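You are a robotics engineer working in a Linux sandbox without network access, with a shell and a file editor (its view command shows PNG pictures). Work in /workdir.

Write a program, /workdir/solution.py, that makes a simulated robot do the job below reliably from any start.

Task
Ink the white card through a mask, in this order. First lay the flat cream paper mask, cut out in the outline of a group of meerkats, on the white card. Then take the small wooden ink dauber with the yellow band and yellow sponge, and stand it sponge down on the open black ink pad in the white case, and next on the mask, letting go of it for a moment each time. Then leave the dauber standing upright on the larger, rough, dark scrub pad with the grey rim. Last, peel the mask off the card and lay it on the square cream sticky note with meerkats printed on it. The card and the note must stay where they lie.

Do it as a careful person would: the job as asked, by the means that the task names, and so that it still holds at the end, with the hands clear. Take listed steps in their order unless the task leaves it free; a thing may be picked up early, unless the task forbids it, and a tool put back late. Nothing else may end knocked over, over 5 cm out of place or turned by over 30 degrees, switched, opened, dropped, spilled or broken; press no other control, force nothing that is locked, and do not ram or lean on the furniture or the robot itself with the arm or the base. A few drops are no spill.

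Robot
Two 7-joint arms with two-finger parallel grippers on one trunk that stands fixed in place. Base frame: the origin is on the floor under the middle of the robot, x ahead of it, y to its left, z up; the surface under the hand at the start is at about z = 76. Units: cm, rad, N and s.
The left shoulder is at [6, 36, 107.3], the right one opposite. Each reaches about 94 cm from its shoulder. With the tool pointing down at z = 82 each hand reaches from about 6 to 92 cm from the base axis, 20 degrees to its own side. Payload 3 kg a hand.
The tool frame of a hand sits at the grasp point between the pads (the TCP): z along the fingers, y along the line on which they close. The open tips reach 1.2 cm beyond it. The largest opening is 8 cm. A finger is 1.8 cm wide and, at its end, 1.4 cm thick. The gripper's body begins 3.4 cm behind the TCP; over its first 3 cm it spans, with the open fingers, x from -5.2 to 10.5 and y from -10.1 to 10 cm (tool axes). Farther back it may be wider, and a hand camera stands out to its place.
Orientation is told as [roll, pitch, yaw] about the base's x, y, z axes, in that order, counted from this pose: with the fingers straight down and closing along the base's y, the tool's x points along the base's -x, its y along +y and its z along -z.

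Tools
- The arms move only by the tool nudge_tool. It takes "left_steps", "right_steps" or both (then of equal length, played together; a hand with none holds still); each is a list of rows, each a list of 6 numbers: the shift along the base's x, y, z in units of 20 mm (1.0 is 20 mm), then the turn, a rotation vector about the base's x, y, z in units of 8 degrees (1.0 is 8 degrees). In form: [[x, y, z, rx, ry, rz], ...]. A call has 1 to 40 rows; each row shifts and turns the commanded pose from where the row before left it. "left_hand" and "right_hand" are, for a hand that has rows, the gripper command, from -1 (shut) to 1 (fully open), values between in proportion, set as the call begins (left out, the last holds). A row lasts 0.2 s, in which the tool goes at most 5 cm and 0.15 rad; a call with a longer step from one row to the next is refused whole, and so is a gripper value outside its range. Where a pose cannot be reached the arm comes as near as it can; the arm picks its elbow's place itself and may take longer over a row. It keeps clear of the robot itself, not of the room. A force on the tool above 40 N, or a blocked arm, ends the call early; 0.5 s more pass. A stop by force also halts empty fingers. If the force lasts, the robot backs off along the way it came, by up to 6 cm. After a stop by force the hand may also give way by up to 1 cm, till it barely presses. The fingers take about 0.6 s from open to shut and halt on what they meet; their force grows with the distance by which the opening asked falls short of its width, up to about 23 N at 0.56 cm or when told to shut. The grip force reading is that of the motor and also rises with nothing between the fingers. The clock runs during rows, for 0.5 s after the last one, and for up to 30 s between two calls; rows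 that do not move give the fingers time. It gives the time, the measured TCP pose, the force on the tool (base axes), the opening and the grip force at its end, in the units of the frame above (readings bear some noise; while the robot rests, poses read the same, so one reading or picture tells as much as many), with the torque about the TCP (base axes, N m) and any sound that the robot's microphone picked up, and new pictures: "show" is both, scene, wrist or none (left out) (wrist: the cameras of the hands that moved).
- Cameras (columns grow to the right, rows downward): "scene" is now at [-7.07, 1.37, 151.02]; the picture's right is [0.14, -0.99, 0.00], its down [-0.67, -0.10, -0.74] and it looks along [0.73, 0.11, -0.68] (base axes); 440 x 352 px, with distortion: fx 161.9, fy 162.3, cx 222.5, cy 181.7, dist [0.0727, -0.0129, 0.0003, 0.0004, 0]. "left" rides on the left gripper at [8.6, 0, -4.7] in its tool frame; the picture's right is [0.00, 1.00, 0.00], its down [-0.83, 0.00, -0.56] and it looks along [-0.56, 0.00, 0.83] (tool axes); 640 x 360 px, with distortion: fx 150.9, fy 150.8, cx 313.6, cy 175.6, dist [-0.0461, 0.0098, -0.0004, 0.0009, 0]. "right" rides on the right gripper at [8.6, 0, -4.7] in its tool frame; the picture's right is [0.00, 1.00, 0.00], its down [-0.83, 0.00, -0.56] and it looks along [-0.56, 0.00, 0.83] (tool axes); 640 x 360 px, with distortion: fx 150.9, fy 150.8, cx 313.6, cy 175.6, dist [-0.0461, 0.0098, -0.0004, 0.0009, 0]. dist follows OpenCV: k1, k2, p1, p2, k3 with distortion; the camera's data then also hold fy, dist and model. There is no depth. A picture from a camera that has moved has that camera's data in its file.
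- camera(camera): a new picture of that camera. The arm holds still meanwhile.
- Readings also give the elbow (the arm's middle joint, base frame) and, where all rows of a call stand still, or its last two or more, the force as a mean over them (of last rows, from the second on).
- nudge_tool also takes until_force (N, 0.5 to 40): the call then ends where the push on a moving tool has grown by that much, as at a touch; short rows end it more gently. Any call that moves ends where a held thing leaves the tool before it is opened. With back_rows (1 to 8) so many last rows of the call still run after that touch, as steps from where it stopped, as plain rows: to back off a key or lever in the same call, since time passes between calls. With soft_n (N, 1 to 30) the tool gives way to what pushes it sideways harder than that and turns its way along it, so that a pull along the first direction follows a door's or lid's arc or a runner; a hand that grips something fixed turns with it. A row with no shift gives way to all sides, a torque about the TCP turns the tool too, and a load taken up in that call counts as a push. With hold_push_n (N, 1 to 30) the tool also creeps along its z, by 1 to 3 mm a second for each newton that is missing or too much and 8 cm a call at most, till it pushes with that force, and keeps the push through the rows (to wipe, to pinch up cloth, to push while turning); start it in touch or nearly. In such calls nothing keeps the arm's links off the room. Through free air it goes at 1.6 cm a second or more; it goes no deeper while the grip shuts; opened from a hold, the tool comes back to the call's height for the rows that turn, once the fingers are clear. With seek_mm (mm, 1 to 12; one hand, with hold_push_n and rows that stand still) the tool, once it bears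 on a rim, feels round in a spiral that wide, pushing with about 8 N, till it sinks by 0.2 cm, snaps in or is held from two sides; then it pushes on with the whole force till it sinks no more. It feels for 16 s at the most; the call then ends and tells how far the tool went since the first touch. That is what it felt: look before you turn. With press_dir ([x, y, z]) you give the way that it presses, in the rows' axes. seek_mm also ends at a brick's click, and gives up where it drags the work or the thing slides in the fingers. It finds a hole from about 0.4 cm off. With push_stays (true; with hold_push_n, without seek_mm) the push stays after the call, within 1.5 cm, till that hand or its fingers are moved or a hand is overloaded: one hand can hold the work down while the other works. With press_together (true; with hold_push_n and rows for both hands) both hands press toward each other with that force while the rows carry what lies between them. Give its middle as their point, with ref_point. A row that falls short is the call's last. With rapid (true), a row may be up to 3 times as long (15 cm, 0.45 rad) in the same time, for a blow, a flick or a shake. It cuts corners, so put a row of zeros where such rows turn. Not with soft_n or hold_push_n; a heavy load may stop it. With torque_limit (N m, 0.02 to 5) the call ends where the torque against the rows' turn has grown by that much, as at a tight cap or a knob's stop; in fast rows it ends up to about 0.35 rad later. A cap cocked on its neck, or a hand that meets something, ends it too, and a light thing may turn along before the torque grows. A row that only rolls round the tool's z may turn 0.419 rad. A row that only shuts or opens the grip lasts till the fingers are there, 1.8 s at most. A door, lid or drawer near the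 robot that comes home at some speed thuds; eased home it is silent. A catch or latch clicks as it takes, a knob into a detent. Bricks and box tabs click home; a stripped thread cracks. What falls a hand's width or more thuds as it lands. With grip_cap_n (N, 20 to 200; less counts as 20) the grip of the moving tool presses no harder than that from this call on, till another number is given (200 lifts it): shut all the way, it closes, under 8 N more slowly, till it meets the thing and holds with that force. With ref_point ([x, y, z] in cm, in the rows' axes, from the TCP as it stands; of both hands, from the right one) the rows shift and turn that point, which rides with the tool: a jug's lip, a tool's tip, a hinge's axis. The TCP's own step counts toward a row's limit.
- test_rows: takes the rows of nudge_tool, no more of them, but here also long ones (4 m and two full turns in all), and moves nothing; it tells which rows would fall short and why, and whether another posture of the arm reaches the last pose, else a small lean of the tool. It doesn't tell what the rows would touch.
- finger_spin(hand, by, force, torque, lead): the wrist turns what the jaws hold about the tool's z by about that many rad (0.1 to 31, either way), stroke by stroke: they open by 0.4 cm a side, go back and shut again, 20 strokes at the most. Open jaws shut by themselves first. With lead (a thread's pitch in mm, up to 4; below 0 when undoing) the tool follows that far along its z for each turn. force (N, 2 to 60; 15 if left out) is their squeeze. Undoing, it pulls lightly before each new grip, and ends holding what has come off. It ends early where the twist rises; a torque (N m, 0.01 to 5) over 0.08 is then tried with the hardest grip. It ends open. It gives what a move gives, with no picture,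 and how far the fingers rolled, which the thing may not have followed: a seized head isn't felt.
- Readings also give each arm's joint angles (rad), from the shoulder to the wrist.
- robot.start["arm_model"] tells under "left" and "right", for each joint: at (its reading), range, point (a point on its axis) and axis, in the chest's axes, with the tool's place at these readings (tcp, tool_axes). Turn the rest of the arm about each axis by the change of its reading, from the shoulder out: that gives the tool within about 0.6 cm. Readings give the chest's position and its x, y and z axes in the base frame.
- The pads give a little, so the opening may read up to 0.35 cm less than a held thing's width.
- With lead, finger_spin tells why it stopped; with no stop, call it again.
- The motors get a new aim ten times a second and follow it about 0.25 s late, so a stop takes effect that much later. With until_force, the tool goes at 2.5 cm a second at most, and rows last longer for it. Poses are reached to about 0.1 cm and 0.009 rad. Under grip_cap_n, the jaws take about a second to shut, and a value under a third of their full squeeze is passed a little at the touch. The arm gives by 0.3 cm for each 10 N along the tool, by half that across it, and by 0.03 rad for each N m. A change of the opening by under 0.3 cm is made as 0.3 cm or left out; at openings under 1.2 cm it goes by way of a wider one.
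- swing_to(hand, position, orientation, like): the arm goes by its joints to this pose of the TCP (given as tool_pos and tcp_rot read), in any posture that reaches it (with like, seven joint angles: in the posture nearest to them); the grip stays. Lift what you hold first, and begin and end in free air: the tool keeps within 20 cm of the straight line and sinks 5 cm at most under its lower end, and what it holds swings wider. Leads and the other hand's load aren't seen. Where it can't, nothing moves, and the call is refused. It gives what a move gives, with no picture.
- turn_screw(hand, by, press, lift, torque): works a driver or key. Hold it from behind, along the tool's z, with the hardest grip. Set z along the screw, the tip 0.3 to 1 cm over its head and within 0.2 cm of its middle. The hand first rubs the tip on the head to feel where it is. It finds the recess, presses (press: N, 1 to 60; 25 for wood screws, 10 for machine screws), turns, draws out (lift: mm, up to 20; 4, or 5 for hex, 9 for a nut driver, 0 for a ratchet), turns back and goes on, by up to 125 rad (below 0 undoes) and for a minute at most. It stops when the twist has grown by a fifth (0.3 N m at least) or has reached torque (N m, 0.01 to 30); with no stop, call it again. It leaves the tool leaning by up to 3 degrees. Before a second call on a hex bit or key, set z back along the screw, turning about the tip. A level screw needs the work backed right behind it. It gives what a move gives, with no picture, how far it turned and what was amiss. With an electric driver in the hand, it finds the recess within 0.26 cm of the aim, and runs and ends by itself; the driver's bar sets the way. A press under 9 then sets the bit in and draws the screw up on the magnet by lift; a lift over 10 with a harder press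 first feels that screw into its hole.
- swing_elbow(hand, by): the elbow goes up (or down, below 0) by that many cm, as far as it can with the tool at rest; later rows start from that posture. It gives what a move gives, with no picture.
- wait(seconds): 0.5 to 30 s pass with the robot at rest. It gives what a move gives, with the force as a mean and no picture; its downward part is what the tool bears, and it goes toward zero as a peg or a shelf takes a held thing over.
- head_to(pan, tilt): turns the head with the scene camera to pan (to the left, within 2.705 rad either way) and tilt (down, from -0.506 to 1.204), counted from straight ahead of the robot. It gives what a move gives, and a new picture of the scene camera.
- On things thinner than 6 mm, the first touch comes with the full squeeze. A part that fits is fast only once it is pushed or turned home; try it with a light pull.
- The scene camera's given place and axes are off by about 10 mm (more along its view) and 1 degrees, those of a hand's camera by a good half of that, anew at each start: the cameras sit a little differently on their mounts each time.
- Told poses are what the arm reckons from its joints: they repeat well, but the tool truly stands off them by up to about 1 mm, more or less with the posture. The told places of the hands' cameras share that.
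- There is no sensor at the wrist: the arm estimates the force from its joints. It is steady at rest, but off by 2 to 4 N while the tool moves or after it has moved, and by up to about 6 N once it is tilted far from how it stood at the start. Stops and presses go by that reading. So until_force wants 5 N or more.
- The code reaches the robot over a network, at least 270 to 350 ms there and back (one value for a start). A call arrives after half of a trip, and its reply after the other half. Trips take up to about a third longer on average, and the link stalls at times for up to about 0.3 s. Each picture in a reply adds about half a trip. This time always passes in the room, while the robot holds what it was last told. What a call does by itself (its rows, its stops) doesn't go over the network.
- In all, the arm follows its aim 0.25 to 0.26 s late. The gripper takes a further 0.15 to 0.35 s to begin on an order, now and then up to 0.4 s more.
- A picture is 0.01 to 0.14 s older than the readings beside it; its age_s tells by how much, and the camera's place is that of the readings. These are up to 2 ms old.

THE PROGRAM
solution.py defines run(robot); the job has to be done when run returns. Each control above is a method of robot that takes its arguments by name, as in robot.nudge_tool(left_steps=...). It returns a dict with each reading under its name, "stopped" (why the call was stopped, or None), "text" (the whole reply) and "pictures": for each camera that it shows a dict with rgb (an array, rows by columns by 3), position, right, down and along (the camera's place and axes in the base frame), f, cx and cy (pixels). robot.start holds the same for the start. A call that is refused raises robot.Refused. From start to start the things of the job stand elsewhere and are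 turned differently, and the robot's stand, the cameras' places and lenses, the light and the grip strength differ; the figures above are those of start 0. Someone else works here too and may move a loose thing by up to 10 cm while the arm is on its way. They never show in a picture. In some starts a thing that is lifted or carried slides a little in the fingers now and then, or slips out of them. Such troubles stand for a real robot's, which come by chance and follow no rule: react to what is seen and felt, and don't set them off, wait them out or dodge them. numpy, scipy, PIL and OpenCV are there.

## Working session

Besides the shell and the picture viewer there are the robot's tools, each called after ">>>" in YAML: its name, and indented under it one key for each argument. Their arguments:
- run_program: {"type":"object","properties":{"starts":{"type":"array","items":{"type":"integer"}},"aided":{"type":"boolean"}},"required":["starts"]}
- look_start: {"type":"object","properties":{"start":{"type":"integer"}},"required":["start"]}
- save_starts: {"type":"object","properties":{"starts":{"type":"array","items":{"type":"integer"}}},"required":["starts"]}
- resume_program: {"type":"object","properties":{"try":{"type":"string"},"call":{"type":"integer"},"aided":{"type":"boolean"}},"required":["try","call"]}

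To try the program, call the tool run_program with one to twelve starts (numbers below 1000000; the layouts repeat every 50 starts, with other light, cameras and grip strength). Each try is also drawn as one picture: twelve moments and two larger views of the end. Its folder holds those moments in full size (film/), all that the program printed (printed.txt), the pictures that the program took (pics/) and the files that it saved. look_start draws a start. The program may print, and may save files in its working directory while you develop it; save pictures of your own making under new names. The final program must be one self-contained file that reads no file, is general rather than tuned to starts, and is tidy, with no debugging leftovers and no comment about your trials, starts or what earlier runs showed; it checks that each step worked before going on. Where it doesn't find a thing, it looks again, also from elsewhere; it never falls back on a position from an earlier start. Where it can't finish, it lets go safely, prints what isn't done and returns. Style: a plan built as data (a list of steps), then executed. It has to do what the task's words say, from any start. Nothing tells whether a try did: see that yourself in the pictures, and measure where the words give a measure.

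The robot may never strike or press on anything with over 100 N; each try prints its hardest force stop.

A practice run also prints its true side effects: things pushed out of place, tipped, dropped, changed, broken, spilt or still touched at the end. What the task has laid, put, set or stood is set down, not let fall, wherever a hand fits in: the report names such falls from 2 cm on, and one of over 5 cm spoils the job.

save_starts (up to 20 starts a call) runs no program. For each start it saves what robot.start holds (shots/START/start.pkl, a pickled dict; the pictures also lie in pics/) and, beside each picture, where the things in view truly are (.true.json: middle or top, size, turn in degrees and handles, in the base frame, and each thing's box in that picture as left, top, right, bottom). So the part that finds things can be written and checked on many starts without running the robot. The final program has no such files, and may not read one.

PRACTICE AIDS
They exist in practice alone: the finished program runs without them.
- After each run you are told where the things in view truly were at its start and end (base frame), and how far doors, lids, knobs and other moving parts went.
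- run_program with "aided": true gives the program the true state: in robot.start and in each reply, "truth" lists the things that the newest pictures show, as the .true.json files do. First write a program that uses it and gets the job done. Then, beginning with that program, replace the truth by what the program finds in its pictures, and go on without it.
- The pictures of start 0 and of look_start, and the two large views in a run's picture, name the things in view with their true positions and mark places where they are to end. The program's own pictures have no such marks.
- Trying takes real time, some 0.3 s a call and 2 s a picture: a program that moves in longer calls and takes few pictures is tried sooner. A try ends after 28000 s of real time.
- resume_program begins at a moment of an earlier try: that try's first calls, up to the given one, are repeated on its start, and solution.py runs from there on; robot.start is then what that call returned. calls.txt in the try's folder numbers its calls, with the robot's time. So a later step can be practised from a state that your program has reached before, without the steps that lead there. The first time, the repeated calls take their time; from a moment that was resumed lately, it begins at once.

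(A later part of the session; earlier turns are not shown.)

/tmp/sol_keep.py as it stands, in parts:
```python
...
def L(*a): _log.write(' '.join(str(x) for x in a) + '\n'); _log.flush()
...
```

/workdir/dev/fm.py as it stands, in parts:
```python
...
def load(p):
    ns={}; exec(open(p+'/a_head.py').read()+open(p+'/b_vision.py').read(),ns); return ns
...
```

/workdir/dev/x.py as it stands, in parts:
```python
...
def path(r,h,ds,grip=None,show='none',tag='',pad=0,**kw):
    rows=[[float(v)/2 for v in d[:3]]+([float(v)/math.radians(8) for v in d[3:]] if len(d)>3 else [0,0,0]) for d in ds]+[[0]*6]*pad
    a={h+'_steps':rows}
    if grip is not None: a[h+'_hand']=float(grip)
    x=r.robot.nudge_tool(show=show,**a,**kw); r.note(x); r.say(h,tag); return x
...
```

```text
truly, at the end (base frame, cm): flat meerkat mask middle [53.2, -14.3, 76.5], its own corners [[51.8, -10.9, 76.3], [51.9, -17.7, 76.3], [54.5, -15.5, 77.5], [54.4, -14.4, 77.4]], 100% lying open; white stamped card middle [56.1, 0.4, 76.3], its own corners [[51.1, 6.8, 76.3], [51.0, -5.9, 76.3], [61.2, -5.9, 76.3], [61.2, 6.8, 76.3]], 100% lying open; yellow ink dauber middle [44.3, 30.0, 79.9], turned -136.0 degrees; black ink pad middle [69.3, -21.2, 77.7], turned -84.0 degrees; stamp scrub pad middle [44.2, 29.9, 76.7], turned 103.0 degrees; stamped sticky note middle [53.8, -14.3, 76.5], its own corners [[50.0, -10.5, 76.3], [50.1, -18.1, 76.3], [57.6, -18.1, 76.8], [57.5, -10.5, 76.8]], 100% lying open; cream card middle [51.5, -51.0, 76.0], its own corners [[47.5, -46.0, 76.0], [48.1, -56.4, 76.0], [55.5, -56.1, 76.0], [54.9, -45.6, 76.0]], 100% lying open; lid of the red ink pad middle [64.7, -50.0, 77.7], turned to -0.0 degrees (shut 0.0, open 170.0); red ink pad middle [65.0, -50.0, 76.7],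 turned -90.0 degrees; red cap middle [69.0, 45.0, 77.6], turned -90.0 degrees; red ink cube middle [69.0, 45.0, 76.8], turned -90.0 degrees; blue cap middle [71.0, 38.0, 77.6], turned -90.0 degrees; blue ink cube middle [71.0, 38.0, 76.8], turned -90.0 degrees; blue card middle [51.0, -65.0, 76.0], its own corners [[47.7, -59.5, 76.0], [46.9, -70.0, 76.0], [54.3, -70.5, 76.0], [55.0, -60.0, 76.0]], 100% lying open; ink pad lid middle [69.3, -21.2, 76.7], turned -84.0 degrees; stamping press middle [60.5, 65.0, 77.3], turned -90.0 degrees
truly, parts that move: lid of the red ink pad turns from 0 (shut) to 170 (open) degrees: -0 at the start, -0 to -0 on the way, -0 at the end; lid of the blue ink pad turns from 0 (shut) to 170 (open) degrees: -0 at the start, -0 to -0 on the way, -0 at the end

start 319: the program ran to its end; ended at 586 s after 298 calls; force stops 0; side effects: none; picture: runs/115_start319/film.png
truly, at the start (base frame, cm): flat meerkat mask middle [46.4, -5.0, 76.0], its own corners [[45.0, -1.6, 76.0], [45.0, -8.4, 76.0], [48.9, -6.2, 76.0], [49.1, -5.1, 76.0]], 100% lying open; white stamped card middle [60.9, 0.5, 76.3], its own corners [[55.8, 6.9, 76.3], [55.8, -5.8, 76.3], [66.0, -5.8, 76.3], [66.0, 6.9, 76.3]], 100% lying open; yellow ink dauber middle [45.9, -17.4, 78.5], turned 59.0 degrees; black ink pad middle [74.3, -21.2, 77.7], turned -84.0 degrees; stamp scrub pad middle [33.6, 31.1, 76.7], turned -99.0 degrees; stamped sticky note middle [58.8, -14.3, 76.5], its own corners [[55.0, -10.5, 76.3], [55.0, -18.1, 76.3], [62.6, -18.1, 76.8], [62.5, -10.5, 76.8]], 100% lying open; lid of the red ink pad middle [69.7, -50.0, 77.7], turned to -0.0 degrees (shut 0.0, open 170.0); ink pad lid middle [74.3, -21.2, 76.7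], turned -84.0 degrees; cream card middle [56.5, -51.0, 76.0], its own corners [[52.5, -46.0, 76.0], [53.1, -56.4, 76.0], [60.5, -56.1, 76.0], [59.9, -45.6, 76.0]], 100% lying open; red ink pad middle [70.0, -50.0, 76.7], turned -90.0 degrees; meerkat stamp middle [74.1, 4.4, 78.3], turned -87.0 degrees; large acrylic block middle [74.8, 3.9, 77.1], turned -86.0 degrees; grid paper pad middle [66.7, -7.1, 76.1], turned -90.0 degrees; blue cap middle [76.0, 38.0, 77.6], turned -90.0 degrees; wooden sun stamp middle [87.5, -47.0, 77.2], turned -86.0 degrees; blue ink cube middle [76.0, 38.0, 76.8], turned -90.0 degrees
truly, at the end (base frame, cm): flat meerkat mask middle [58.2, -14.5, 76.5], its own corners [[56.7, -11.1, 76.3], [57.0, -17.9, 76.3], [59.4, -15.5, 77.5], [59.4, -14.4, 77.5]], 100% lying open; white stamped card middle [61.2, 0.5, 76.3], its own corners [[56.1, 6.9, 76.3], [56.1, -5.8, 76.3], [66.2, -5.8, 76.3], [66.2, 6.9, 76.3]], 100% lying open; yellow ink dauber middle [33.5, 31.2, 79.9], turned -36.0 degrees; black ink pad middle [74.4, -21.1, 77.7], turned -84.0 degrees; stamp scrub pad middle [33.6, 31.1, 76.7], turned -99.0 degrees; stamped sticky note middle [58.8, -14.3, 76.3], its own corners [[55.0, -10.5, 76.3], [55.1, -18.1, 76.3], [62.6, -18.1, 76.3], [62.6, -10.5, 76.3]], 100% lying open; cream card middle [56.5, -51.0, 76.0], its own corners [[52.5, -46.0, 76.0], [53.1, -56.4, 76.0], [60.5, -56.1, 76.0], [59.9, -45.6, 76.0]], 100% lying open; disc magnet middle [56.3, 58.6, 77.4], turned -90.0 degrees; disc magnet middle [59.0, 58.6, 77.4], turned -90.0 degrees; lid of the red ink pad middle [69.7, -50.0, 77.7], turned to -0.0 degrees (shut 0.0, open 170.0); red ink pad middle [70.0, -50.0, 76.7], turned -90.0 degrees; blue card middle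 [56.0, -65.0, 76.0], its own corners [[52.7, -59.5, 76.0], [51.9, -70.0, 76.0], [59.3, -70.5, 76.0], [60.0, -60.0, 76.0]], 100% lying open; red cap middle [74.0, 45.0, 77.6], turned -90.0 degrees; red ink cube middle [74.0, 45.0, 76.8], turned -90.0 degrees; blue cap middle [76.0, 38.0, 77.6], turned -90.0 degrees; blue ink cube middle [76.0, 38.0, 76.8], turned -90.0 degrees
truly, parts that move: lid of the red ink pad turns from 0 (shut) to 170 (open) degrees: -0 at the start, -0 to -0 on the way, -0 at the end; lid of the blue ink pad turns from 0 (shut) to 170 (open) degrees: -0 at the start, -0 to -0 on the way, -0 at the end

start 324: the program ran to its end; ended at 520 s after 258 calls; force stops 0; side effects: none; picture: runs/115_start324/film.png
truly, at the start (base frame, cm): flat meerkat mask middle [41.4, 0.0, 76.0], its own corners [[40.0, 3.4, 76.0], [40.0, -3.4, 76.0], [43.9, -1.2, 76.0], [44.1, -0.1, 76.0]], 100% lying open; white stamped card middle [55.9, 5.6, 76.3], its own corners [[50.8, 11.9, 76.3], [50.8, -0.8, 76.3], [61.0, -0.8, 76.3], [61.0, 11.9, 76.3]], 100% lying open; yellow ink dauber middle [37.1, -15.6, 78.5], turned -92.0 degrees; black ink pad middle [69.3, -16.2, 77.7], turned -84.0 degrees; stamp scrub pad middle [40.3, 32.6, 76.7], turned -156.0 degrees; stamped sticky note middle [53.8, -9.3, 76.5], its own corners [[50.0, -5.5, 76.3], [50.0, -13.1, 76.3], [57.6, -13.0, 76.8], [57.5, -5.4, 76.8]], 100% lying open; blue cap middle [71.0, 43.0, 77.6], turned -90.0 degrees; cream card middle [51.5, -46.0, 76.0], its own corners [[47.5, -41.0, 76.0], [48.1, -51.4, 76.0], [55.5, -51.0, 76.0], [54.9, -40.6, 76.0]], 100% lying open; meerkat stamp middle [69.1, 9.4, 78.3], turned -87.0 degrees; ink pad lid middle [69.3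, -16.2, 76.7], turned -84.0 degrees; blue ink cube middle [71.0, 43.0, 76.8], turned -90.0 degrees; lid of the red ink pad middle [64.7, -45.0, 77.7], turned to -0.0 degrees (shut 0.0, open 170.0); large acrylic block middle [69.8, 8.9, 77.1], turned -86.0 degrees; red ink pad middle [65.0, -45.0, 76.7], turned -90.0 degrees; red cap middle [69.0, 50.0, 77.6], turned -90.0 degrees; red ink cube middle [69.0, 50.0, 76.8], turned -90.0 degrees
truly, at the end (base frame, cm): flat meerkat mask middle [53.5, -9.4, 76.5], its own corners [[52.1, -6.1, 76.3], [52.3, -12.8, 76.3], [54.5, -10.5, 77.7], [54.4, -9.4, 77.6]], 100% lying open; white stamped card middle [56.1, 5.6, 76.3], its own corners [[50.9, 11.8, 76.3], [51.1, -0.9, 76.3], [61.2, -0.7, 76.3], [61.1, 12.0, 76.3]], 100% lying open; yellow ink dauber middle [40.4, 32.7, 79.9], turned -96.0 degrees; black ink pad middle [69.3, -16.2, 77.7], turned -84.0 degrees; stamp scrub pad middle [40.3, 32.6, 76.7], turned -156.0 degrees; stamped sticky note middle [53.8, -9.3, 76.3], its own corners [[50.0, -5.5, 76.3], [50.1, -13.1, 76.3], [57.6, -13.1, 76.3], [57.6, -5.5, 76.3]], 100% lying open; cream card middle [51.5, -46.0, 76.0], its own corners [[47.5, -41.0, 76.0], [48.1, -51.4, 76.0], [55.5, -51.0, 76.0], [54.9, -40.6, 76.0]], 100% lying open; lid of the red ink pad middle [64.7, -45.0, 77.7], turned to -0.0 degrees (shut 0.0, open 170.0); red ink pad middle [65.0, -45.0, 76.7], turned -90.0 degrees; blue card middle [51.0, -60.0, 76.0], its own corners [[47.7, -54.5, 76.0], [46.9, -65.0, 76.0], [54.3, -65.5, 76.0], [55.1, -55.0, 76.0]], 100% lying open; blue cap middle [71.0, 43.0, 77.6], turned -90.0 degrees; red cap middle [69.0, 50.0, 77.6], turned -90.0 degrees; blue ink cube middle [71.0, 43.0, 76.8], turned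 -90.0 degrees; red ink cube middle [69.0, 50.0, 76.8], turned -90.0 degrees; lid of the blue ink pad middle [64.7, -60.0, 77.7], turned to -0.0 degrees (shut 0.0, open 170.0); blue ink pad middle [65.0, -60.0, 76.7], turned -90.0 degrees
truly, parts that move: lid of the red ink pad turns from 0 (shut) to 170 (open) degrees: -0 at the start, -0 to -0 on the way, -0 at the end; lid of the blue ink pad turns from 0 (shut) to 170 (open) degrees: -0 at the start, -0 to -0 on the way, -0 at the end

start 328: the program ran to its end; ended at 667 s after 337 calls; force stops 1, the hardest at 40 N; side effects: none; picture: runs/115_start328/film.png
truly, at the start (base frame, cm): flat meerkat mask middle [41.4, 0.0, 76.0], its own corners [[40.0, 3.4, 76.0], [40.0, -3.4, 76.0], [43.9, -1.2, 76.0], [44.1, -0.1, 76.0]], 100% lying open; white stamped card middle [55.9, 5.6, 76.3], its own corners [[50.8, 11.9, 76.3], [50.8, -0.8, 76.3], [61.0, -0.8, 76.3], [61.0, 11.9, 76.3]], 100% lying open; yellow ink dauber middle [22.8, -10.9, 78.5], turned -124.0 degrees; black ink pad middle [69.3, -16.2, 77.7], turned -84.0 degrees; stamp scrub pad middle [38.1, 33.7, 76.7], turned -8.0 degrees; stamped sticky note middle [53.8, -9.3, 76.5], its own corners [[50.0, -5.5, 76.3], [50.0, -13.1, 76.3], [57.6, -13.0, 76.8], [57.5, -5.4, 76.8]], 100% lying open; blue cap middle [71.0, 43.0, 77.6], turned -90.0 degrees; meerkat stamp middle [69.1, 9.4, 78.3], turned -87.0 degrees; blue ink cube middle [71.0, 43.0, 76.8], turned -90.0 degrees; large acrylic block middle [69.8, 8.9, 77.1], turned -86.0 degrees; red cap middle [69.0, 50.0, 77.6], turned -90.0 degrees; ink pad lid middle [69.3, -16.2, 76.7], turned -84.0 degrees; red ink cube middle [69.0, 50.0, 76.8], turned -90.0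 degrees; small acrylic block middle [87.0, 20.0, 76.8], turned -95.0 degrees; grid paper pad middle [61.7, -2.1, 76.1], turned -90.0 degrees; cream card middle [51.5, -46.0, 76.0], its own corners [[47.5, -41.0, 76.0], [48.1, -51.4, 76.0], [55.5, -51.0, 76.0], [54.9, -40.6, 76.0]], 100% lying open
truly, at the end (base frame, cm): flat meerkat mask middle [53.5, -9.4, 76.5], its own corners [[51.9, -6.1, 76.3], [52.4, -12.9, 76.3], [54.8, -10.5, 77.5], [54.8, -9.4, 77.5]], 100% lying open; white stamped card middle [56.1, 5.5, 76.3], its own corners [[51.1, 11.9, 76.3], [51.1, -0.8, 76.3], [61.2, -0.8, 76.3], [61.2, 11.9, 76.3]], 100% lying open; yellow ink dauber middle [37.8, 33.9, 79.9], turned 7.0 degrees; black ink pad middle [69.4, -16.1, 77.7], turned -84.0 degrees; stamp scrub pad middle [38.1, 33.7, 76.7], turned -8.0 degrees; stamped sticky note middle [53.9, -9.3, 76.3], its own corners [[50.0, -5.5, 76.3], [50.1, -13.1, 76.3], [57.6, -13.1, 76.3], [57.6, -5.5, 76.3]], 100% lying open; cream card middle [51.5, -46.0, 76.0], its own corners [[47.5, -41.0, 76.0], [48.1, -51.4, 76.0], [55.5, -51.0, 76.0], [54.9, -40.6, 76.0]], 100% lying open; lid of the red ink pad middle [64.7, -45.0, 77.7], turned to -0.0 degrees (shut 0.0, open 170.0); red ink pad middle [65.0, -45.0, 76.7], turned -90.0 degrees; blue card middle [51.0, -60.0, 76.0], its own corners [[47.7, -54.5, 76.0], [46.9, -65.0, 76.0], [54.3, -65.5, 76.0], [55.1, -55.0, 76.0]], 100% lying open; blue cap middle [71.0, 43.0, 77.6], turned -90.0 degrees; red cap middle [69.0, 50.0, 77.6], turned -90.0 degrees; blue ink cube middle [71.0, 43.0, 76.8], turned -90.0 degrees; red ink cube middle [69.0, 50.0, 76.8], turned -90.0 degrees; lid of the blue ink pad middle [64.7, -60.0, 77.7], turned to -0.0 degrees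 (shut 0.0, open 170.0); blue ink pad middle [65.0, -60.0, 76.7], turned -90.0 degrees
truly, parts that move: lid of the red ink pad turns from 0 (shut) to 170 (open) degrees: -0 at the start, -0 to -0 on the way, -0 at the end; lid of the blue ink pad turns from 0 (shut) to 170 (open) degrees: -0 at the start, -0 to -0 on the way, -0 at the end
stand the dauber on the mask: the right hand was stopped in row 3 (right hand): the force on the tool passed its limit at 40 N (the readings are from after the stop); the commanded pose is now the measured one

start 333: the program ran to its end; ended at 586 s after 299 calls; force stops 0; side effects: none; picture: runs/115_start333/film.png
truly, at the start (base frame, cm): flat meerkat mask middle [46.4, -15.0, 76.0], its own corners [[45.0, -11.6, 76.0], [45.0, -18.4, 76.0], [48.9, -16.2, 76.0], [49.1, -15.1, 76.0]], 100% lying open; white stamped card middle [60.9, -9.4, 76.3], its own corners [[55.8, -3.1, 76.3], [55.8, -15.8, 76.3], [66.0, -15.8, 76.3], [66.0, -3.1, 76.3]], 100% lying open; yellow ink dauber middle [41.0, -13.4, 78.5], turned -47.0 degrees; black ink pad middle [74.3, -31.2, 77.7], turned -84.0 degrees; stamp scrub pad middle [29.9, 23.4, 76.7], turned -11.0 degrees; stamped sticky note middle [58.8, -24.3, 76.5], its own corners [[55.0, -20.5, 76.3], [55.0, -28.1, 76.3], [62.6, -28.0, 76.8], [62.5, -20.4, 76.8]], 100% lying open; meerkat stamp middle [74.1, -5.6, 78.3], turned -87.0 degrees; large acrylic block middle [74.8, -6.1, 77.1], turned -86.0 degrees; cream card middle [56.5, -61.0, 76.0], its own corners [[52.5, -56.0, 76.0], [53.1, -66.4, 76.0], [60.5, -66.0, 76.0], [59.9, -55.6, 76.0]], 100% lying open; grid paper pad middle [66.7, -17.1, 76.1], turned -90.0 degrees; ink pad lid middle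 [74.3, -31.2, 76.7], turned -84.0 degrees; blue cap middle [76.0, 28.0, 77.6], turned -90.0 degrees; blue ink cube middle [76.0, 28.0, 76.8], turned -90.0 degrees; lid of the red ink pad middle [69.7, -60.0, 77.7], turned to -0.0 degrees (shut 0.0, open 170.0); red ink pad middle [70.0, -60.0, 76.7], turned -90.0 degrees; red cap middle [74.0, 35.0, 77.6], turned -90.0 degrees
truly, at the end (base frame, cm): flat meerkat mask middle [58.3, -24.4, 76.5], its own corners [[56.8, -21.1, 76.3], [57.2, -27.9, 76.3], [59.5, -25.5, 77.4], [59.4, -24.4, 77.4]], 100% lying open; white stamped card middle [61.1, -9.6, 76.3], its own corners [[56.0, -3.2, 76.3], [56.0, -15.9, 76.3], [66.2, -16.0, 76.3], [66.2, -3.3, 76.3]], 100% lying open; yellow ink dauber middle [30.0, 23.7, 79.9], turned -158.0 degrees; black ink pad middle [74.5, -31.1, 77.7], turned -84.0 degrees; stamp scrub pad middle [29.9, 23.4, 76.7], turned -11.0 degrees; stamped sticky note middle [58.8, -24.3, 76.3], its own corners [[55.0, -20.5, 76.3], [55.1, -28.1, 76.3], [62.7, -28.1, 76.3], [62.6, -20.5, 76.3]], 100% lying open; disc magnet middle [56.3, 48.6, 77.4], turned -90.0 degrees; disc magnet middle [59.0, 48.6, 77.4], turned -90.0 degrees; cream card middle [56.5, -61.0, 76.0], its own corners [[52.5, -56.0, 76.0], [53.1, -66.4, 76.0], [60.5, -66.0, 76.0], [59.9, -55.6, 76.0]], 100% lying open; stamping press middle [65.5, 55.0, 77.3], turned -90.0 degrees; red cap middle [74.0, 35.0, 77.6], turned -90.0 degrees; red ink cube middle [74.0, 35.0, 76.8], turned -90.0 degrees; balloon stamp middle [76.1, 55.0, 87.3], turned -90.0 degrees; grid paper pad middle [66.7, -17.1, 76.1], turned -90.0 degrees; ink pad lid middle [74.4, -31.2, 76.7], turned -84.0 degrees; lid of the stamping press middle [76.9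, 55.0, 87.6], turned to 112.0 degrees (shut 0.0, open 112.0)
truly, parts that move: lid of the red ink pad turns from 0 (shut) to 170 (open) degrees: -0 at the start, -0 to -0 on the way, -0 at the end; lid of the stamping press turns from 0 (shut) to 112 (open) degrees: 112 at the start, 112 to 112 on the way, 112 at the end

start 337: the program ran to its end; ended at 553 s after 273 calls; force stops 0; side effects: none; picture: runs/115_start337/film.png
truly, at the start (base frame, cm): flat meerkat mask middle [41.4, 5.0, 76.0], its own corners [[40.0, 8.4, 76.0], [40.0, 1.6, 76.0], [43.9, 3.8, 76.0], [44.1, 4.9, 76.0]], 100% lying open; white stamped card middle [55.9, 10.5, 76.3], its own corners [[50.8, 16.9, 76.3], [50.8, 4.2, 76.3], [61.0, 4.2, 76.3], [61.0, 16.9, 76.3]], 100% lying open; yellow ink dauber middle [23.5, -17.4, 78.5], turned -165.0 degrees; black ink pad middle [69.3, -11.2, 77.7], turned -84.0 degrees; stamp scrub pad middle [44.4, 37.8, 76.7], turned -165.0 degrees; stamped sticky note middle [53.8, -4.3, 76.5], its own corners [[50.0, -0.5, 76.3], [50.0, -8.1, 76.3], [57.6, -8.1, 76.8], [57.5, -0.5, 76.8]], 100% lying open; ink pad lid middle [69.3, -11.2, 76.7], turned -84.0 degrees; lid of the red ink pad middle [64.7, -40.0, 77.7], turned to -0.0 degrees (shut 0.0, open 170.0); meerkat stamp middle [69.1, 14.4, 78.3], turned -87.0 degrees; red ink pad middle [65.0, -40.0, 76.7], turned -90.0 degrees; grid paper pad middle [61.7, 2.9, 76.1], turned -90.0 degrees; cream card middle [51.5, -41.0, 76.0], its own corners [[47.5, -36.0, 76.0], [48.1, -46.4, 76.0], [55.5, -46.1, 76.0], [54.9, -35.6, 76.0]], 100% lying open; large acrylic block middle [69.8, 13.9, 77.1], turned -86.0 degrees; wooden sun stamp middle [82.5, -37.0, 77.2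], turned -86.0 degrees; birthday cling stamp middle [87.5, -18.0, 76.2], turned -88.0 degrees; star cling stamp middle [87.6, -8.5, 76.2], turned -100.0 degrees
truly, at the end (base frame, cm): flat meerkat mask middle [53.3, -4.5, 76.5], its own corners [[51.9, -1.2, 76.3], [52.2, -7.9, 76.3], [54.5, -5.5, 77.4], [54.5, -4.4, 77.4]], 100% lying open; white stamped card middle [56.0, 10.5, 76.3], its own corners [[51.0, 16.9, 76.3], [51.0, 4.2, 76.3], [61.1, 4.2, 76.3], [61.1, 16.9, 76.3]], 100% lying open; yellow ink dauber middle [44.4, 37.7, 79.9], turned 64.0 degrees; black ink pad middle [69.4, -11.2, 77.7], turned -84.0 degrees; stamp scrub pad middle [44.4, 37.8, 76.7], turned -165.0 degrees; stamped sticky note middle [53.8, -4.3, 76.3], its own corners [[50.0, -0.5, 76.3], [50.1, -8.1, 76.3], [57.6, -8.1, 76.3], [57.6, -0.5, 76.3]], 100% lying open; cream card middle [51.5, -41.0, 76.0], its own corners [[47.5, -36.0, 76.0], [48.1, -46.4, 76.0], [55.5, -46.1, 76.0], [54.9, -35.6, 76.0]], 100% lying open; blue card middle [51.0, -55.0, 76.0], its own corners [[47.7, -49.5, 76.0], [46.9, -60.0, 76.0], [54.3, -60.5, 76.0], [55.0, -50.0, 76.0]], 100% lying open; lid of the red ink pad middle [64.7, -40.0, 77.7], turned to -0.0 degrees (shut 0.0, open 170.0); red ink pad middle [65.0, -40.0, 76.7], turned -90.0 degrees; lid of the blue ink pad middle [64.7, -55.0, 77.7], turned to -0.0 degrees (shut 0.0, open 170.0); blue ink pad middle [65.0, -55.0, 76.7], turned -90.0 degrees; blue cap middle [71.0, 48.0, 77.6], turned -90.0 degrees; blue ink cube middle [71.0, 48.0, 76.8], turned -90.0 degrees; red cap middle [69.0, 55.0, 77.6], turned -90.0 degrees; red ink cube middle [69.0, 55.0, 76.8], turned -90.0 degrees
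truly, parts that move: lid of the red ink pad turns from 0 (shut) to 170 (open) degrees: -0 at the start, -0 to -0 on the way, -0 at the end; lid of the blue ink pad turns from 0 (shut) to 170 (open) degrees: -0 at the start, -0 to -0 on the way, -0 at the end

start 342: the program ran to its end; ended at 566 s after 286 calls; force stops 0; side effects: none; picture: runs/115_start342/film.png
truly, at the start (base frame, cm): flat meerkat mask middle [41.4, 5.0, 76.0], its own corners [[40.0, 8.4, 76.0], [40.0, 1.6, 76.0], [43.9, 3.8, 76.0], [44.1, 4.9, 76.0]], 100% lying open; white stamped card middle [55.9, 10.5, 76.3], its own corners [[50.8, 16.9, 76.3], [50.8, 4.2, 76.3], [61.0, 4.2, 76.3], [61.0, 16.9, 76.3]], 100% lying open; yellow ink dauber middle [24.3, -26.9, 78.5], turned -88.0 degrees; black ink pad middle [69.3, -11.2, 77.7], turned -84.0 degrees; stamp scrub pad middle [38.3, 38.2, 76.7], turned -61.0 degrees; stamped sticky note middle [53.8, -4.3, 76.5], its own corners [[50.0, -0.5, 76.3], [50.0, -8.1, 76.3], [57.6, -8.1, 76.8], [57.5, -0.5, 76.8]], 100% lying open; lid of the red ink pad middle [64.7, -40.0, 77.7], turned to -0.0 degrees (shut 0.0, open 170.0); red ink pad middle [65.0, -40.0, 76.7], turned -90.0 degrees; ink pad lid middle [69.3, -11.2, 76.7], turned -84.0 degrees; cream card middle [51.5, -41.0, 76.0], its own corners [[47.5, -36.0, 76.0], [48.1, -46.4, 76.0], [55.5, -46.1, 76.0], [54.9, -35.6, 76.0]], 100% lying open; wooden sun stamp middle [82.5, -37.0, 77.2], turned -86.0 degrees; wooden tree stamp middle [82.5, -44.8, 77.2], turned -96.0 degrees; birthday cling stamp middle [87.5, -18.0, 76.2], turned -88.0 degrees; lid of the blue ink pad middle [64.7, -55.0, 77.7], turned to -0.0 degrees (shut 0.0, open 170.0);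 meerkat stamp middle [69.1, 14.4, 78.3], turned -87.0 degrees; blue ink pad middle [65.0, -55.0, 76.7], turned -90.0 degrees
truly, at the end (base frame, cm): flat meerkat mask middle [53.2, -4.4, 76.5], its own corners [[51.8, -1.1, 76.3], [52.0, -7.8, 76.3], [54.5, -5.4, 77.7], [54.5, -4.3, 77.6]], 100% lying open; white stamped card middle [56.0, 10.6, 76.3], its own corners [[50.9, 16.9, 76.3], [50.9, 4.2, 76.3], [61.1, 4.2, 76.3], [61.0, 16.9, 76.3]], 100% lying open; yellow ink dauber middle [38.3, 38.2, 79.9], turned 65.0 degrees; black ink pad middle [69.4, -11.2, 77.7], turned -84.0 degrees; stamp scrub pad middle [38.3, 38.2, 76.7], turned -61.0 degrees; stamped sticky note middle [53.8, -4.3, 76.3], its own corners [[50.0, -0.5, 76.3], [50.1, -8.1, 76.3], [57.6, -8.1, 76.3], [57.6, -0.5, 76.3]], 100% lying open; cream card middle [51.5, -41.0, 76.0], its own corners [[47.5, -36.0, 76.0], [48.1, -46.4, 76.0], [55.5, -46.1, 76.0], [54.9, -35.6, 76.0]], 100% lying open; blue card middle [51.0, -55.0, 76.0], its own corners [[47.7, -49.5, 76.0], [46.9, -60.0, 76.0], [54.3, -60.5, 76.0], [55.0, -50.0, 76.0]], 100% lying open; lid of the red ink pad middle [64.7, -40.0, 77.7], turned to -0.0 degrees (shut 0.0, open 170.0); red ink pad middle [65.0, -40.0, 76.7], turned -90.0 degrees; lid of the blue ink pad middle [64.7, -55.0, 77.7], turned to -0.0 degrees (shut 0.0, open 170.0); blue ink pad middle [65.0, -55.0, 76.7], turned -90.0 degrees; blue cap middle [71.0, 48.0, 77.6], turned -90.0 degrees; blue ink cube middle [71.0, 48.0, 76.8], turned -90.0 degrees; red cap middle [69.0, 55.0, 77.6], turned -90.0 degrees; red ink cube middle [69.0, 55.0, 76.8], turned -90.0 degrees
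truly, parts that move: lid of the red ink pad turns from 0 (shut) to 170 (open) degrees: -0 at the start, -0 to -0 on the way, -0 at the end; lid of the blue ink pad turns from 0 (shut) to 170 (open) degrees: -0 at the start, -0 to -0 on the way, -0 at the end

start 347: the program ran to its end; ended at 590 s after 302 calls; force stops 0; side effects: none; picture: runs/115_start347/film.png
truly, at the start (base frame, cm): flat meerkat mask middle [41.4, 0.0, 76.0], its own corners [[40.0, 3.4, 76.0], [40.0, -3.4, 76.0], [43.9, -1.2, 76.0], [44.1, -0.1, 76.0]], 100% lying open; white stamped card middle [55.9, 5.6, 76.3], its own corners [[50.8, 11.9, 76.3], [50.8, -0.8, 76.3], [61.0, -0.8, 76.3], [61.0, 11.9, 76.3]], 100% lying open; yellow ink dauber middle [38.9, 9.3, 78.5], turned 134.0 degrees; black ink pad middle [69.3, -16.2, 77.7], turned -84.0 degrees; stamp scrub pad middle [35.3, 36.7, 76.7], turned -7.0 degrees; stamped sticky note middle [53.8, -9.3, 76.5], its own corners [[50.0, -5.5, 76.3], [50.0, -13.1, 76.3], [57.6, -13.0, 76.8], [57.5, -5.4, 76.8]], 100% lying open; blue cap middle [71.0, 43.0, 77.6], turned -90.0 degrees; blue ink cube middle [71.0, 43.0, 76.8], turned -90.0 degrees; ink pad lid middle [69.3, -16.2, 76.7], turned -84.0 degrees; red cap middle [69.0, 50.0, 77.6], turned -90.0 degrees; red ink cube middle [69.0, 50.0, 76.8], turned -90.0 degrees; meerkat stamp middle [69.1, 9.4, 78.3], turned -87.0 degrees; grid paper pad middle [61.7, -2.1, 76.1], turned -90.0 degrees; large acrylic block middle [69.8, 8.9, 77.1], turned -86.0 degrees; cream card middle [51.5, -46.0, 76.0], its own corners [[47.5, -41.0, 76.0], [48.1, -51.4, 76.0], [55.5, -51.0, 76.0], [54.9, -40.6, 76.0]], 100% lying open; lid of the red ink pad middle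 [64.7, -45.0, 77.7], turned to -0.0 degrees (shut 0.0, open 170.0)
truly, at the end (base frame, cm): flat meerkat mask middle [53.3, -9.3, 76.5], its own corners [[51.7, -6.0, 76.3], [52.3, -12.7, 76.3], [54.7, -10.3, 77.3], [54.7, -9.2, 77.3]], 100% lying open; white stamped card middle [56.2, 5.5, 76.3], its own corners [[51.1, 11.9, 76.3], [51.1, -0.8, 76.3], [61.3, -0.8, 76.3], [61.2, 11.9, 76.3]], 100% lying open; yellow ink dauber middle [35.4, 37.0, 79.9], turned 45.0 degrees; black ink pad middle [69.5, -16.1, 77.7], turned -84.0 degrees; stamp scrub pad middle [35.3, 36.7, 76.7], turned -7.0 degrees; stamped sticky note middle [53.9, -9.3, 76.3], its own corners [[50.0, -5.5, 76.3], [50.1, -13.1, 76.3], [57.7, -13.1, 76.3], [57.6, -5.5, 76.3]], 100% lying open; cream card middle [51.5, -46.0, 76.0], its own corners [[47.5, -41.0, 76.0], [48.1, -51.4, 76.0], [55.5, -51.0, 76.0], [54.9, -40.6, 76.0]], 100% lying open; lid of the red ink pad middle [64.7, -45.0, 77.7], turned to -0.0 degrees (shut 0.0, open 170.0); red ink pad middle [65.0, -45.0, 76.7], turned -90.0 degrees; blue card middle [51.0, -60.0, 76.0], its own corners [[47.7, -54.5, 76.0], [46.9, -65.0, 76.0], [54.3, -65.5, 76.0], [55.1, -55.0, 76.0]], 100% lying open; blue cap middle [71.0, 43.0, 77.6], turned -90.0 degrees; red cap middle [69.0, 50.0, 77.6], turned -90.0 degrees; blue ink cube middle [71.0, 43.0, 76.8], turned -90.0 degrees; red ink cube middle [69.0, 50.0, 76.8], turned -90.0 degrees; lid of the blue ink pad middle [64.7, -60.0, 77.7], turned to -0.0 degrees (shut 0.0, open 170.0); blue ink pad middle [65.0, -60.0, 76.7], turned -90.0 degrees
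truly, parts that move: lid of the red ink pad turns from 0 (shut) to 170 (open) degrees: -0 at the start, -0 to -0 on the way, -0 at the end; lid of the blue ink pad turns from 0 (shut) to 170 (open) degrees: -0 at the start, -0 to -0 on the way, -0 at the end

start 349: the program ran to its end; ended at 535 s after 281 calls; force stops 0; side effects: none; picture: runs/115_start349/film.png
truly, at the start (base frame, cm): flat meerkat mask middle [41.4, 0.0, 76.0], its own corners [[40.0, 3.4, 76.0], [40.0, -3.4, 76.0], [43.9, -1.2, 76.0], [44.1, -0.1, 76.0]], 100% lying open; white stamped card middle [55.9, 5.5, 76.3], its own corners [[50.8, 11.9, 76.3], [50.8, -0.8, 76.3], [61.0, -0.8, 76.3], [61.0, 11.9, 76.3]], 100% lying open; yellow ink dauber middle [34.3, -32.0, 78.5], turned -33.0 degrees; black ink pad middle [69.3, -16.2, 77.7], turned -84.0 degrees; stamp scrub pad middle [56.1, 25.6, 76.7], turned -177.0 degrees; stamped sticky note middle [53.8, -9.3, 76.5], its own corners [[50.0, -5.5, 76.3], [50.0, -13.1, 76.3], [57.6, -13.1, 76.8], [57.5, -5.5, 76.8]], 100% lying open; ink pad lid middle [69.3, -16.2, 76.7], turned -84.0 degrees; meerkat stamp middle [69.1, 9.4, 78.3], turned -87.0 degrees; grid paper pad middle [61.7, -2.1, 76.1], turned -90.0 degrees; large acrylic block middle [69.8, 8.9, 77.1], turned -86.0 degrees; cream card middle [51.5, -46.0, 76.0], its own corners [[47.5, -41.0, 76.0], [48.1, -51.4, 76.0], [55.5, -51.1, 76.0], [54.9, -40.6, 76.0]], 100% lying open; lid of the red ink pad middle [64.7, -45.0, 77.7], turned to -0.0 degrees (shut 0.0, open 170.0); red ink pad middle [65.0, -45.0, 76.7], turned -90.0 degrees; small acrylic block middle [87.0, 20.0, 76.8], turned -95.0 degrees; blue cap middle [71.0, 43.0, 77.6],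 turned -90.0 degrees; blue ink cube middle [71.0, 43.0, 76.8], turned -90.0 degrees
truly, at the end (base frame, cm): flat meerkat mask middle [53.2, -9.5, 76.5], its own corners [[51.7, -6.1, 76.3], [52.1, -12.9, 76.3], [54.4, -10.5, 77.5], [54.4, -9.4, 77.4]], 100% lying open; white stamped card middle [56.1, 5.6, 76.3], its own corners [[51.1, 12.0, 76.3], [51.0, -0.7, 76.3], [61.1, -0.8, 76.3], [61.2, 11.9, 76.3]], 100% lying open; yellow ink dauber middle [56.1, 25.6, 79.9], turned -142.0 degrees; black ink pad middle [69.4, -16.2, 77.7], turned -84.0 degrees; stamp scrub pad middle [56.1, 25.6, 76.7], turned -177.0 degrees; stamped sticky note middle [53.8, -9.3, 76.3], its own corners [[50.0, -5.5, 76.3], [50.1, -13.1, 76.3], [57.6, -13.1, 76.3], [57.6, -5.5, 76.3]], 100% lying open; cream card middle [51.5, -46.0, 76.0], its own corners [[47.5, -41.0, 76.0], [48.1, -51.4, 76.0], [55.5, -51.1, 76.0], [54.9, -40.6, 76.0]], 100% lying open; lid of the red ink pad middle [64.7, -45.0, 77.7], turned to -0.0 degrees (shut 0.0, open 170.0); red ink pad middle [65.0, -45.0, 76.7], turned -90.0 degrees; blue card middle [51.0, -60.0, 76.0], its own corners [[47.7, -54.5, 76.0], [46.9, -65.0, 76.0], [54.3, -65.5, 76.0], [55.0, -55.0, 76.0]], 100% lying open; blue cap middle [71.0, 43.0, 77.6], turned -90.0 degrees; red cap middle [69.0, 50.0, 77.6], turned -90.0 degrees; blue ink cube middle [71.0, 43.0, 76.8], turned -90.0 degrees; red ink cube middle [69.0, 50.0, 76.8], turned -90.0 degrees; lid of the blue ink pad middle [64.7, -60.0, 77.7], turned to -0.0 degrees (shut 0.0, open 170.0); blue ink pad middle [65.0, -60.0, 76.7], turned -90.0 degrees
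truly, parts that move: lid of the red ink pad turns from 0 (shut) to 170 (open) degrees: -0 at the start, -0 to -0 on the way, -0 at the end; lid of the blue ink pad turns from 0 (shut) to 170 (open) degrees: -0 at the start, -0 to -0 on the way, -0 at the end
```

View /workdir/runs/115_start328/film.png

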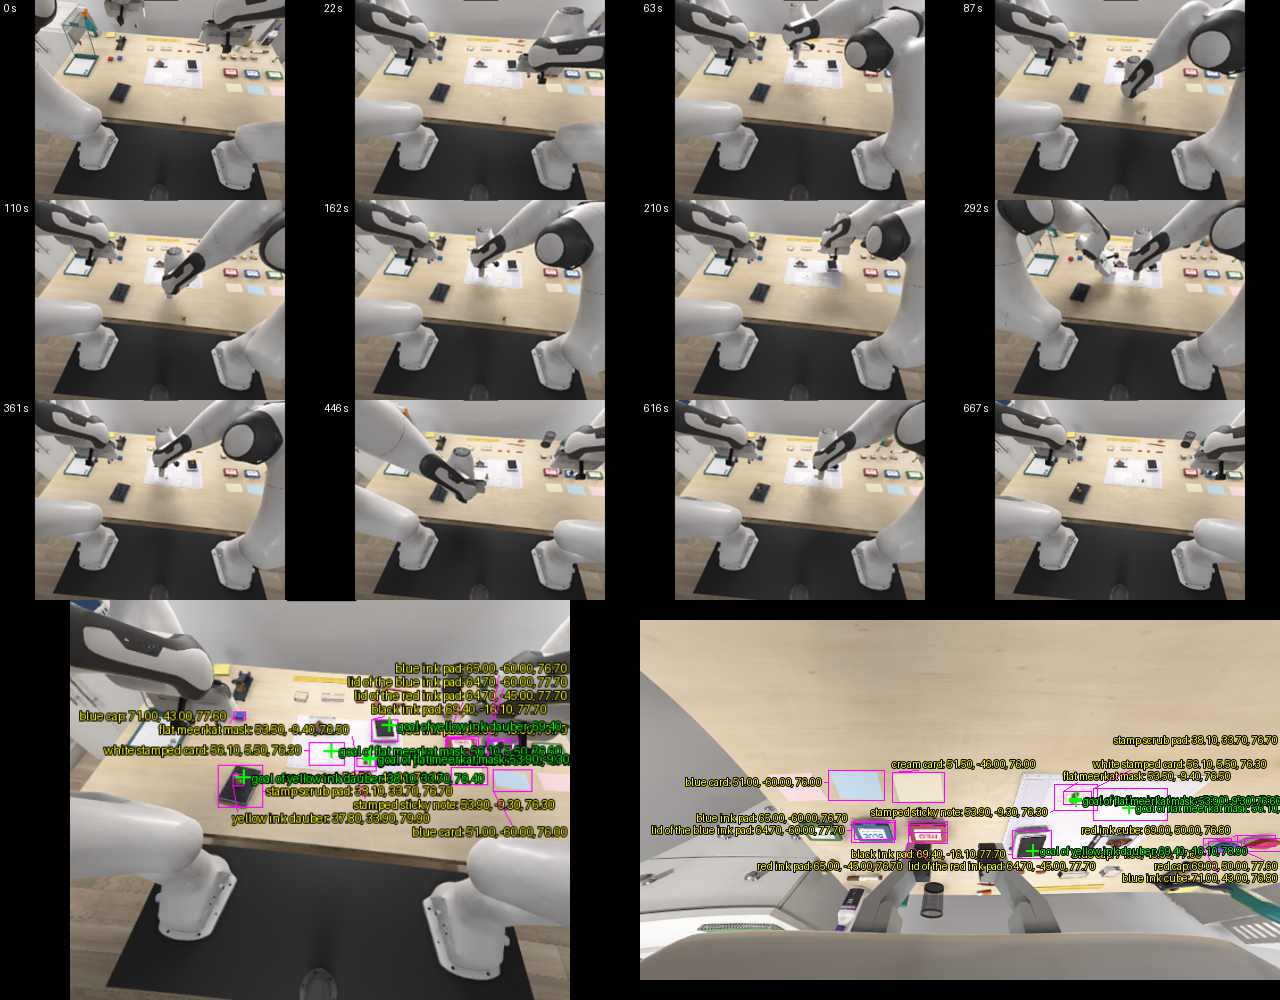

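```bash
cd /workdir; for d in runs/115_*; do echo "$d: $(cat $d/printed.txt | cut -c1-200) pics=$(ls $d/pics/*.png | wc -l)"; done; ls runs/115_start328/pics | grep png | tr '\n' ' '; echo; head -3 runs/115_start328/calls.txt; cat runs/115_start328/pics/$(ls runs/115_start328/pics | grep json | tail -1) | head -c 900; ls dev
```

```text
runs/115_start301:  pics=57
runs/115_start306:  pics=59
runs/115_start310:  pics=60
runs/115_start315:  pics=63
runs/115_start319:  pics=60
runs/115_start324:  pics=58
runs/115_start328: stand the dauber on the mask: the right hand was stopped in row 3 (right hand): the force on the tool passed its limit at 40 N (the readings are from after the stop); the commanded pose is now the mea pics=65
runs/115_start333:  pics=60
runs/115_start337:  pics=58
runs/115_start342:  pics=58
runs/115_start347:  pics=62
runs/115_start349:  pics=60
000_left.png 000_right.png 000_scene.png 005_right.png 007_right.png 010_right.png 012_right.png 016_right.png 020_right.png 024_right.png 026_right.png 030_right.png 035_right.png 038_right.png 040_right.png 044_right.png 049_right.png 055_right.png 063_right.png 076_right.png 081_right.png 107_right.png 110_right.png 113_right.png 116_right.png 130_right.png 146_right.png 148_right.png 151_right.png 154_right.png 157_right.png 161_right.png 165_right.png 167_right.png 177_right.png 207_right.png 209_right.png 212_right.png 215_right.png 218_right.png 222_right.png 232_right.png 256_right.png 261_left.png 264_left.png 266_left.png 268_left.png 270_left.png 273_left.png 277_left.png 290_left.png 305_left.png 309_left.png 314_right.png 317_right.png 321_right.png 326_right.png 337_right.png 347_right.png 353_right.png 366_right.png 370_right.png 374_right.png 380_left.png 384_left.png 
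1 2.1 s nudge_tool
2 4.3 s nudge_tool
3 5.9 s nudge_tool
{"position": [38.02, 39.51, 89.69], "right": [1.0, 0.0022, 0.0035], "down": [-0.0002, -0.8272, 0.562], "along": [0.0041, -0.562, -0.8272], "f": 150.9, "cx": 313.6, "cy": 175.6, "fy": 150.8, "dist": [-0.0461, 0.0098, -0.0004, 0.0009, 0], "model": "radial", "age_s": 0.038}bystep.py
c1.py
cb.py
chk.py
cov.py
data.py
drift.py
e1.py
e10.py
e11.py
e12.py
e13.py
e14.py
e15.py
e16.py
e17.py
e18.py
e2.py
e3.py
e4.py
e5.py
e6.py
e7.py
e8.py
e9.py
ed.py
end.py
expo.py
f1.py
f2.py
f3.py
fd.py
final_a.py
final_b.py
fm.py
from.sh
g1.py
g2.py
g3.py
g4.py
g5.py
geo.py
grips.py
hang.py
ink.py
inkoff.py
j.py
last.sh
lg.sh
lib.py
mk.sh
mont.py
moved.py
moved2.py
mv2.py
nb.py
near.py
p2.py
pins.py
q6.py
rr.py
sat.py
slips.py
sm.sh
sp.py
t1.py
t10.py
t11.py
t12.py
t2.py
t3.py
t4.py
t5.py
t5r.py
t6.py
t7.py
t8.py
t9.py
tw.py
um.py
v0.py
vt.py
when.py
x.py
```

```bash
cd /workdir; python3 - <<'EOF'
from PIL import Image, ImageDraw
d='runs/115_start328/pics/'
names=['130_right','148_right','151_right','157_right','165_right','177_right','207_right','209_right','212_right','218_right','232_right','256_right','277_left','290_left','305_left','321_right','353_right','366_right','370_right','380_left']
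W,H=320,240
m=Image.new('RGB',(W*5,H*4))
for k,n in enumerate(names):
    im=Image.open(d+n+'.png').convert('RGB').crop((154,20,474,260))
    ImageDraw.Draw(im).text((3,3),n,fill=(255,0,0))
    m.paste(im,(W*(k%5),H*(k//5)))
m.save('dev/m328.png')
EOF
sed -n '165,200p' runs/115_start328/calls.txt | tr '\n' ';'
```

```text
165 337.6 s nudge_tool;166 339.6 s nudge_tool;167 341.2 s nudge_tool;168 342.5 s nudge_tool;169 343.8 s nudge_tool;170 344.8 s nudge_tool;171 346.5 s nudge_tool;172 347.6 s nudge_tool;173 350.2 s nudge_tool;174 351.4 s nudge_tool;175 352.4 s nudge_tool;176 354.1 s nudge_tool;177 355.3 s nudge_tool;178 356.3 s nudge_tool;179 358.2 s nudge_tool;180 359.5 s nudge_tool;181 360.6 s nudge_tool;182 362.4 s nudge_tool;183 364.6 s nudge_tool;184 365.7 s nudge_tool;185 367.5 s nudge_tool;186 369.1 s nudge_tool;187 371.9 s nudge_tool;188 373.9 s nudge_tool;189 376.0 s nudge_tool;190 377.3 s nudge_tool;191 380.3 s nudge_tool;192 381.6 s nudge_tool;193 382.6 s nudge_tool;194 384.5 s nudge_tool;195 386.1 s nudge_tool;196 389.8 s nudge_tool;197 391.4 s nudge_tool;198 393.0 s nudge_tool;199 400.0 s nudge_tool;200 402.4 s nudge_tool;
```

View /workdir/dev/m328.png

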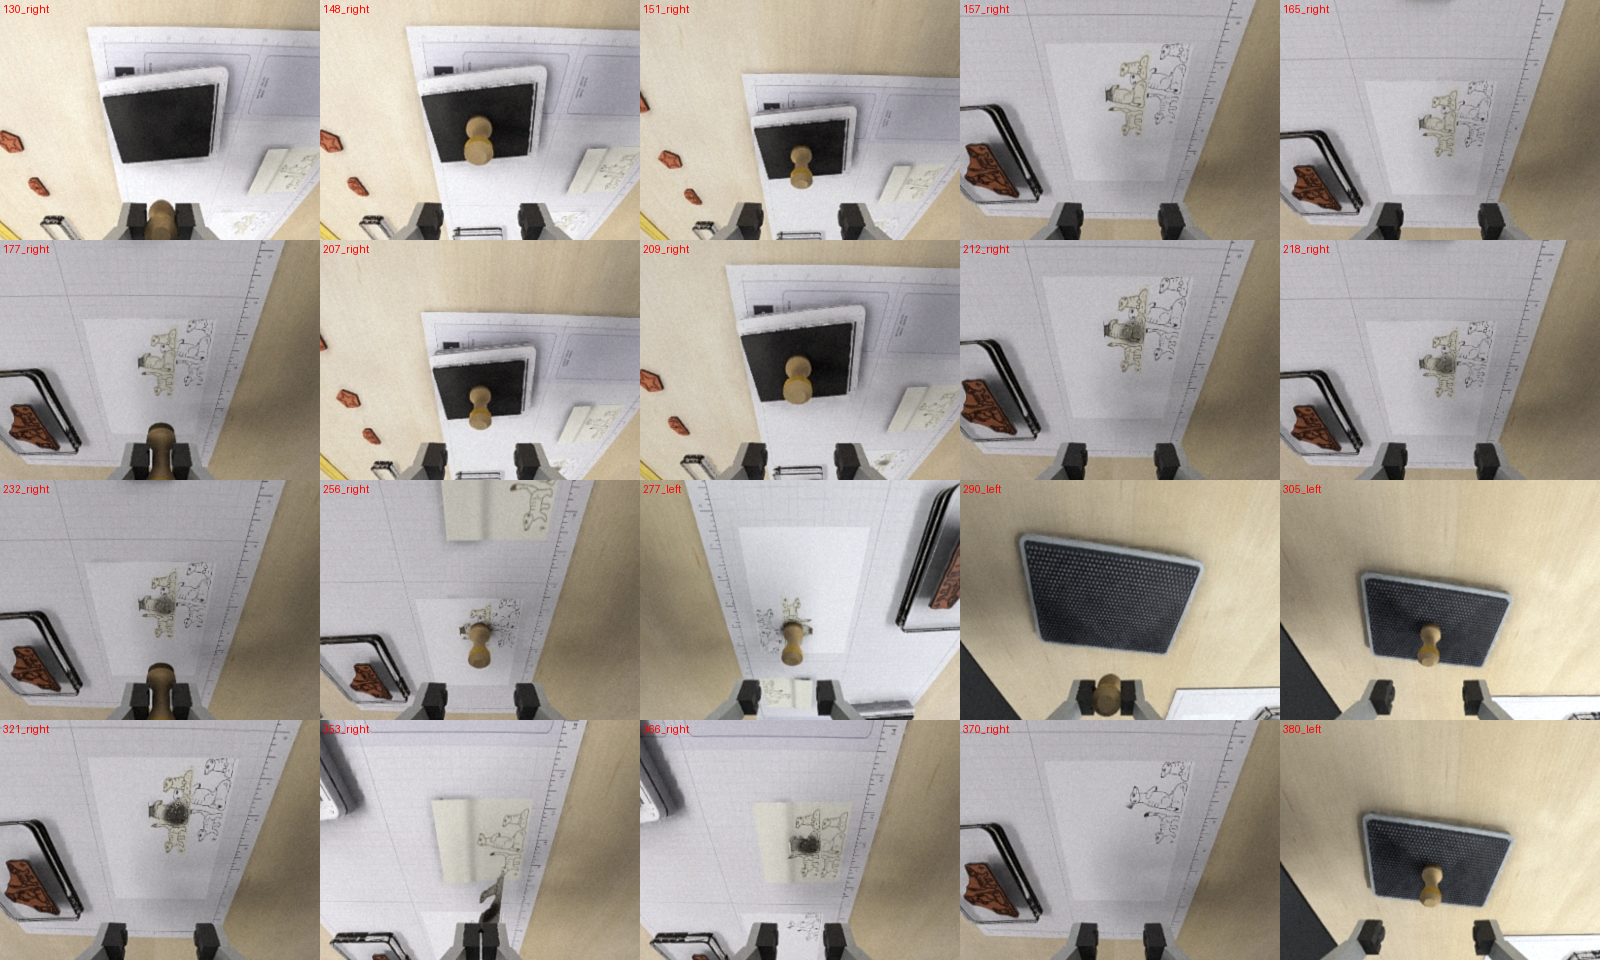

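```bash
cd /workdir; cat > dev/keys.py <<'EOF'
import sys,glob,json,os
from PIL import Image, ImageDraw
runs=sorted(glob.glob('runs/%s_*'%sys.argv[1]))
W,H=200,160
cols=2
m=Image.new('RGB',(W*4*cols,H*((len(runs)+cols-1)//cols)))
for r,d in enumerate(runs):
    ps=sorted(p for p in glob.glob(d+'/pics/*.png') if not os.path.basename(p).startswith('000'))
    pos={p:json.load(open(p[:-4]+'.json'))['position'] for p in ps}
    R=[p for p in ps if 'right' in p]; L=[p for p in ps if 'left' in os.path.basename(p)]
    lastL=L[-1]
    # first left picture of the long left-hand block
    idx=[ps.index(p) for p in L]
    blocks=[[idx[0]]]
    for i in idx[1:]:
        (blocks[-1].append(i) if i==blocks[-1][-1]+1 else blocks.append([i]))
    b=[x for x in blocks if len(x)>=3][-1]
    onmask=ps[b[0]-1]
    before=[p for p in R if p<onmask]
    far=max(pos[p][0] for p in before[-14:])
    ink=[p for p in before[-14:] if pos[p][0]>far-3][-1]
    note=[p for p in R][-1]
    pick=[ink,onmask,ps[-2],note]
    for k,p in enumerate(pick):
        im=Image.open(p).convert('RGB').crop((204,30,424,206)).resize((W,H),Image.LANCZOS)
        ImageDraw.Draw(im).text((3,3),d[-3:]+' '+os.path.basename(p)[:-4],fill=(255,0,0))
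        m.paste(im,(W*(k+4*(r%cols)),H*(r//cols)))
m.save('dev/keys.png')
EOF
python3 dev/keys.py 115
```

```text
(no output)
```

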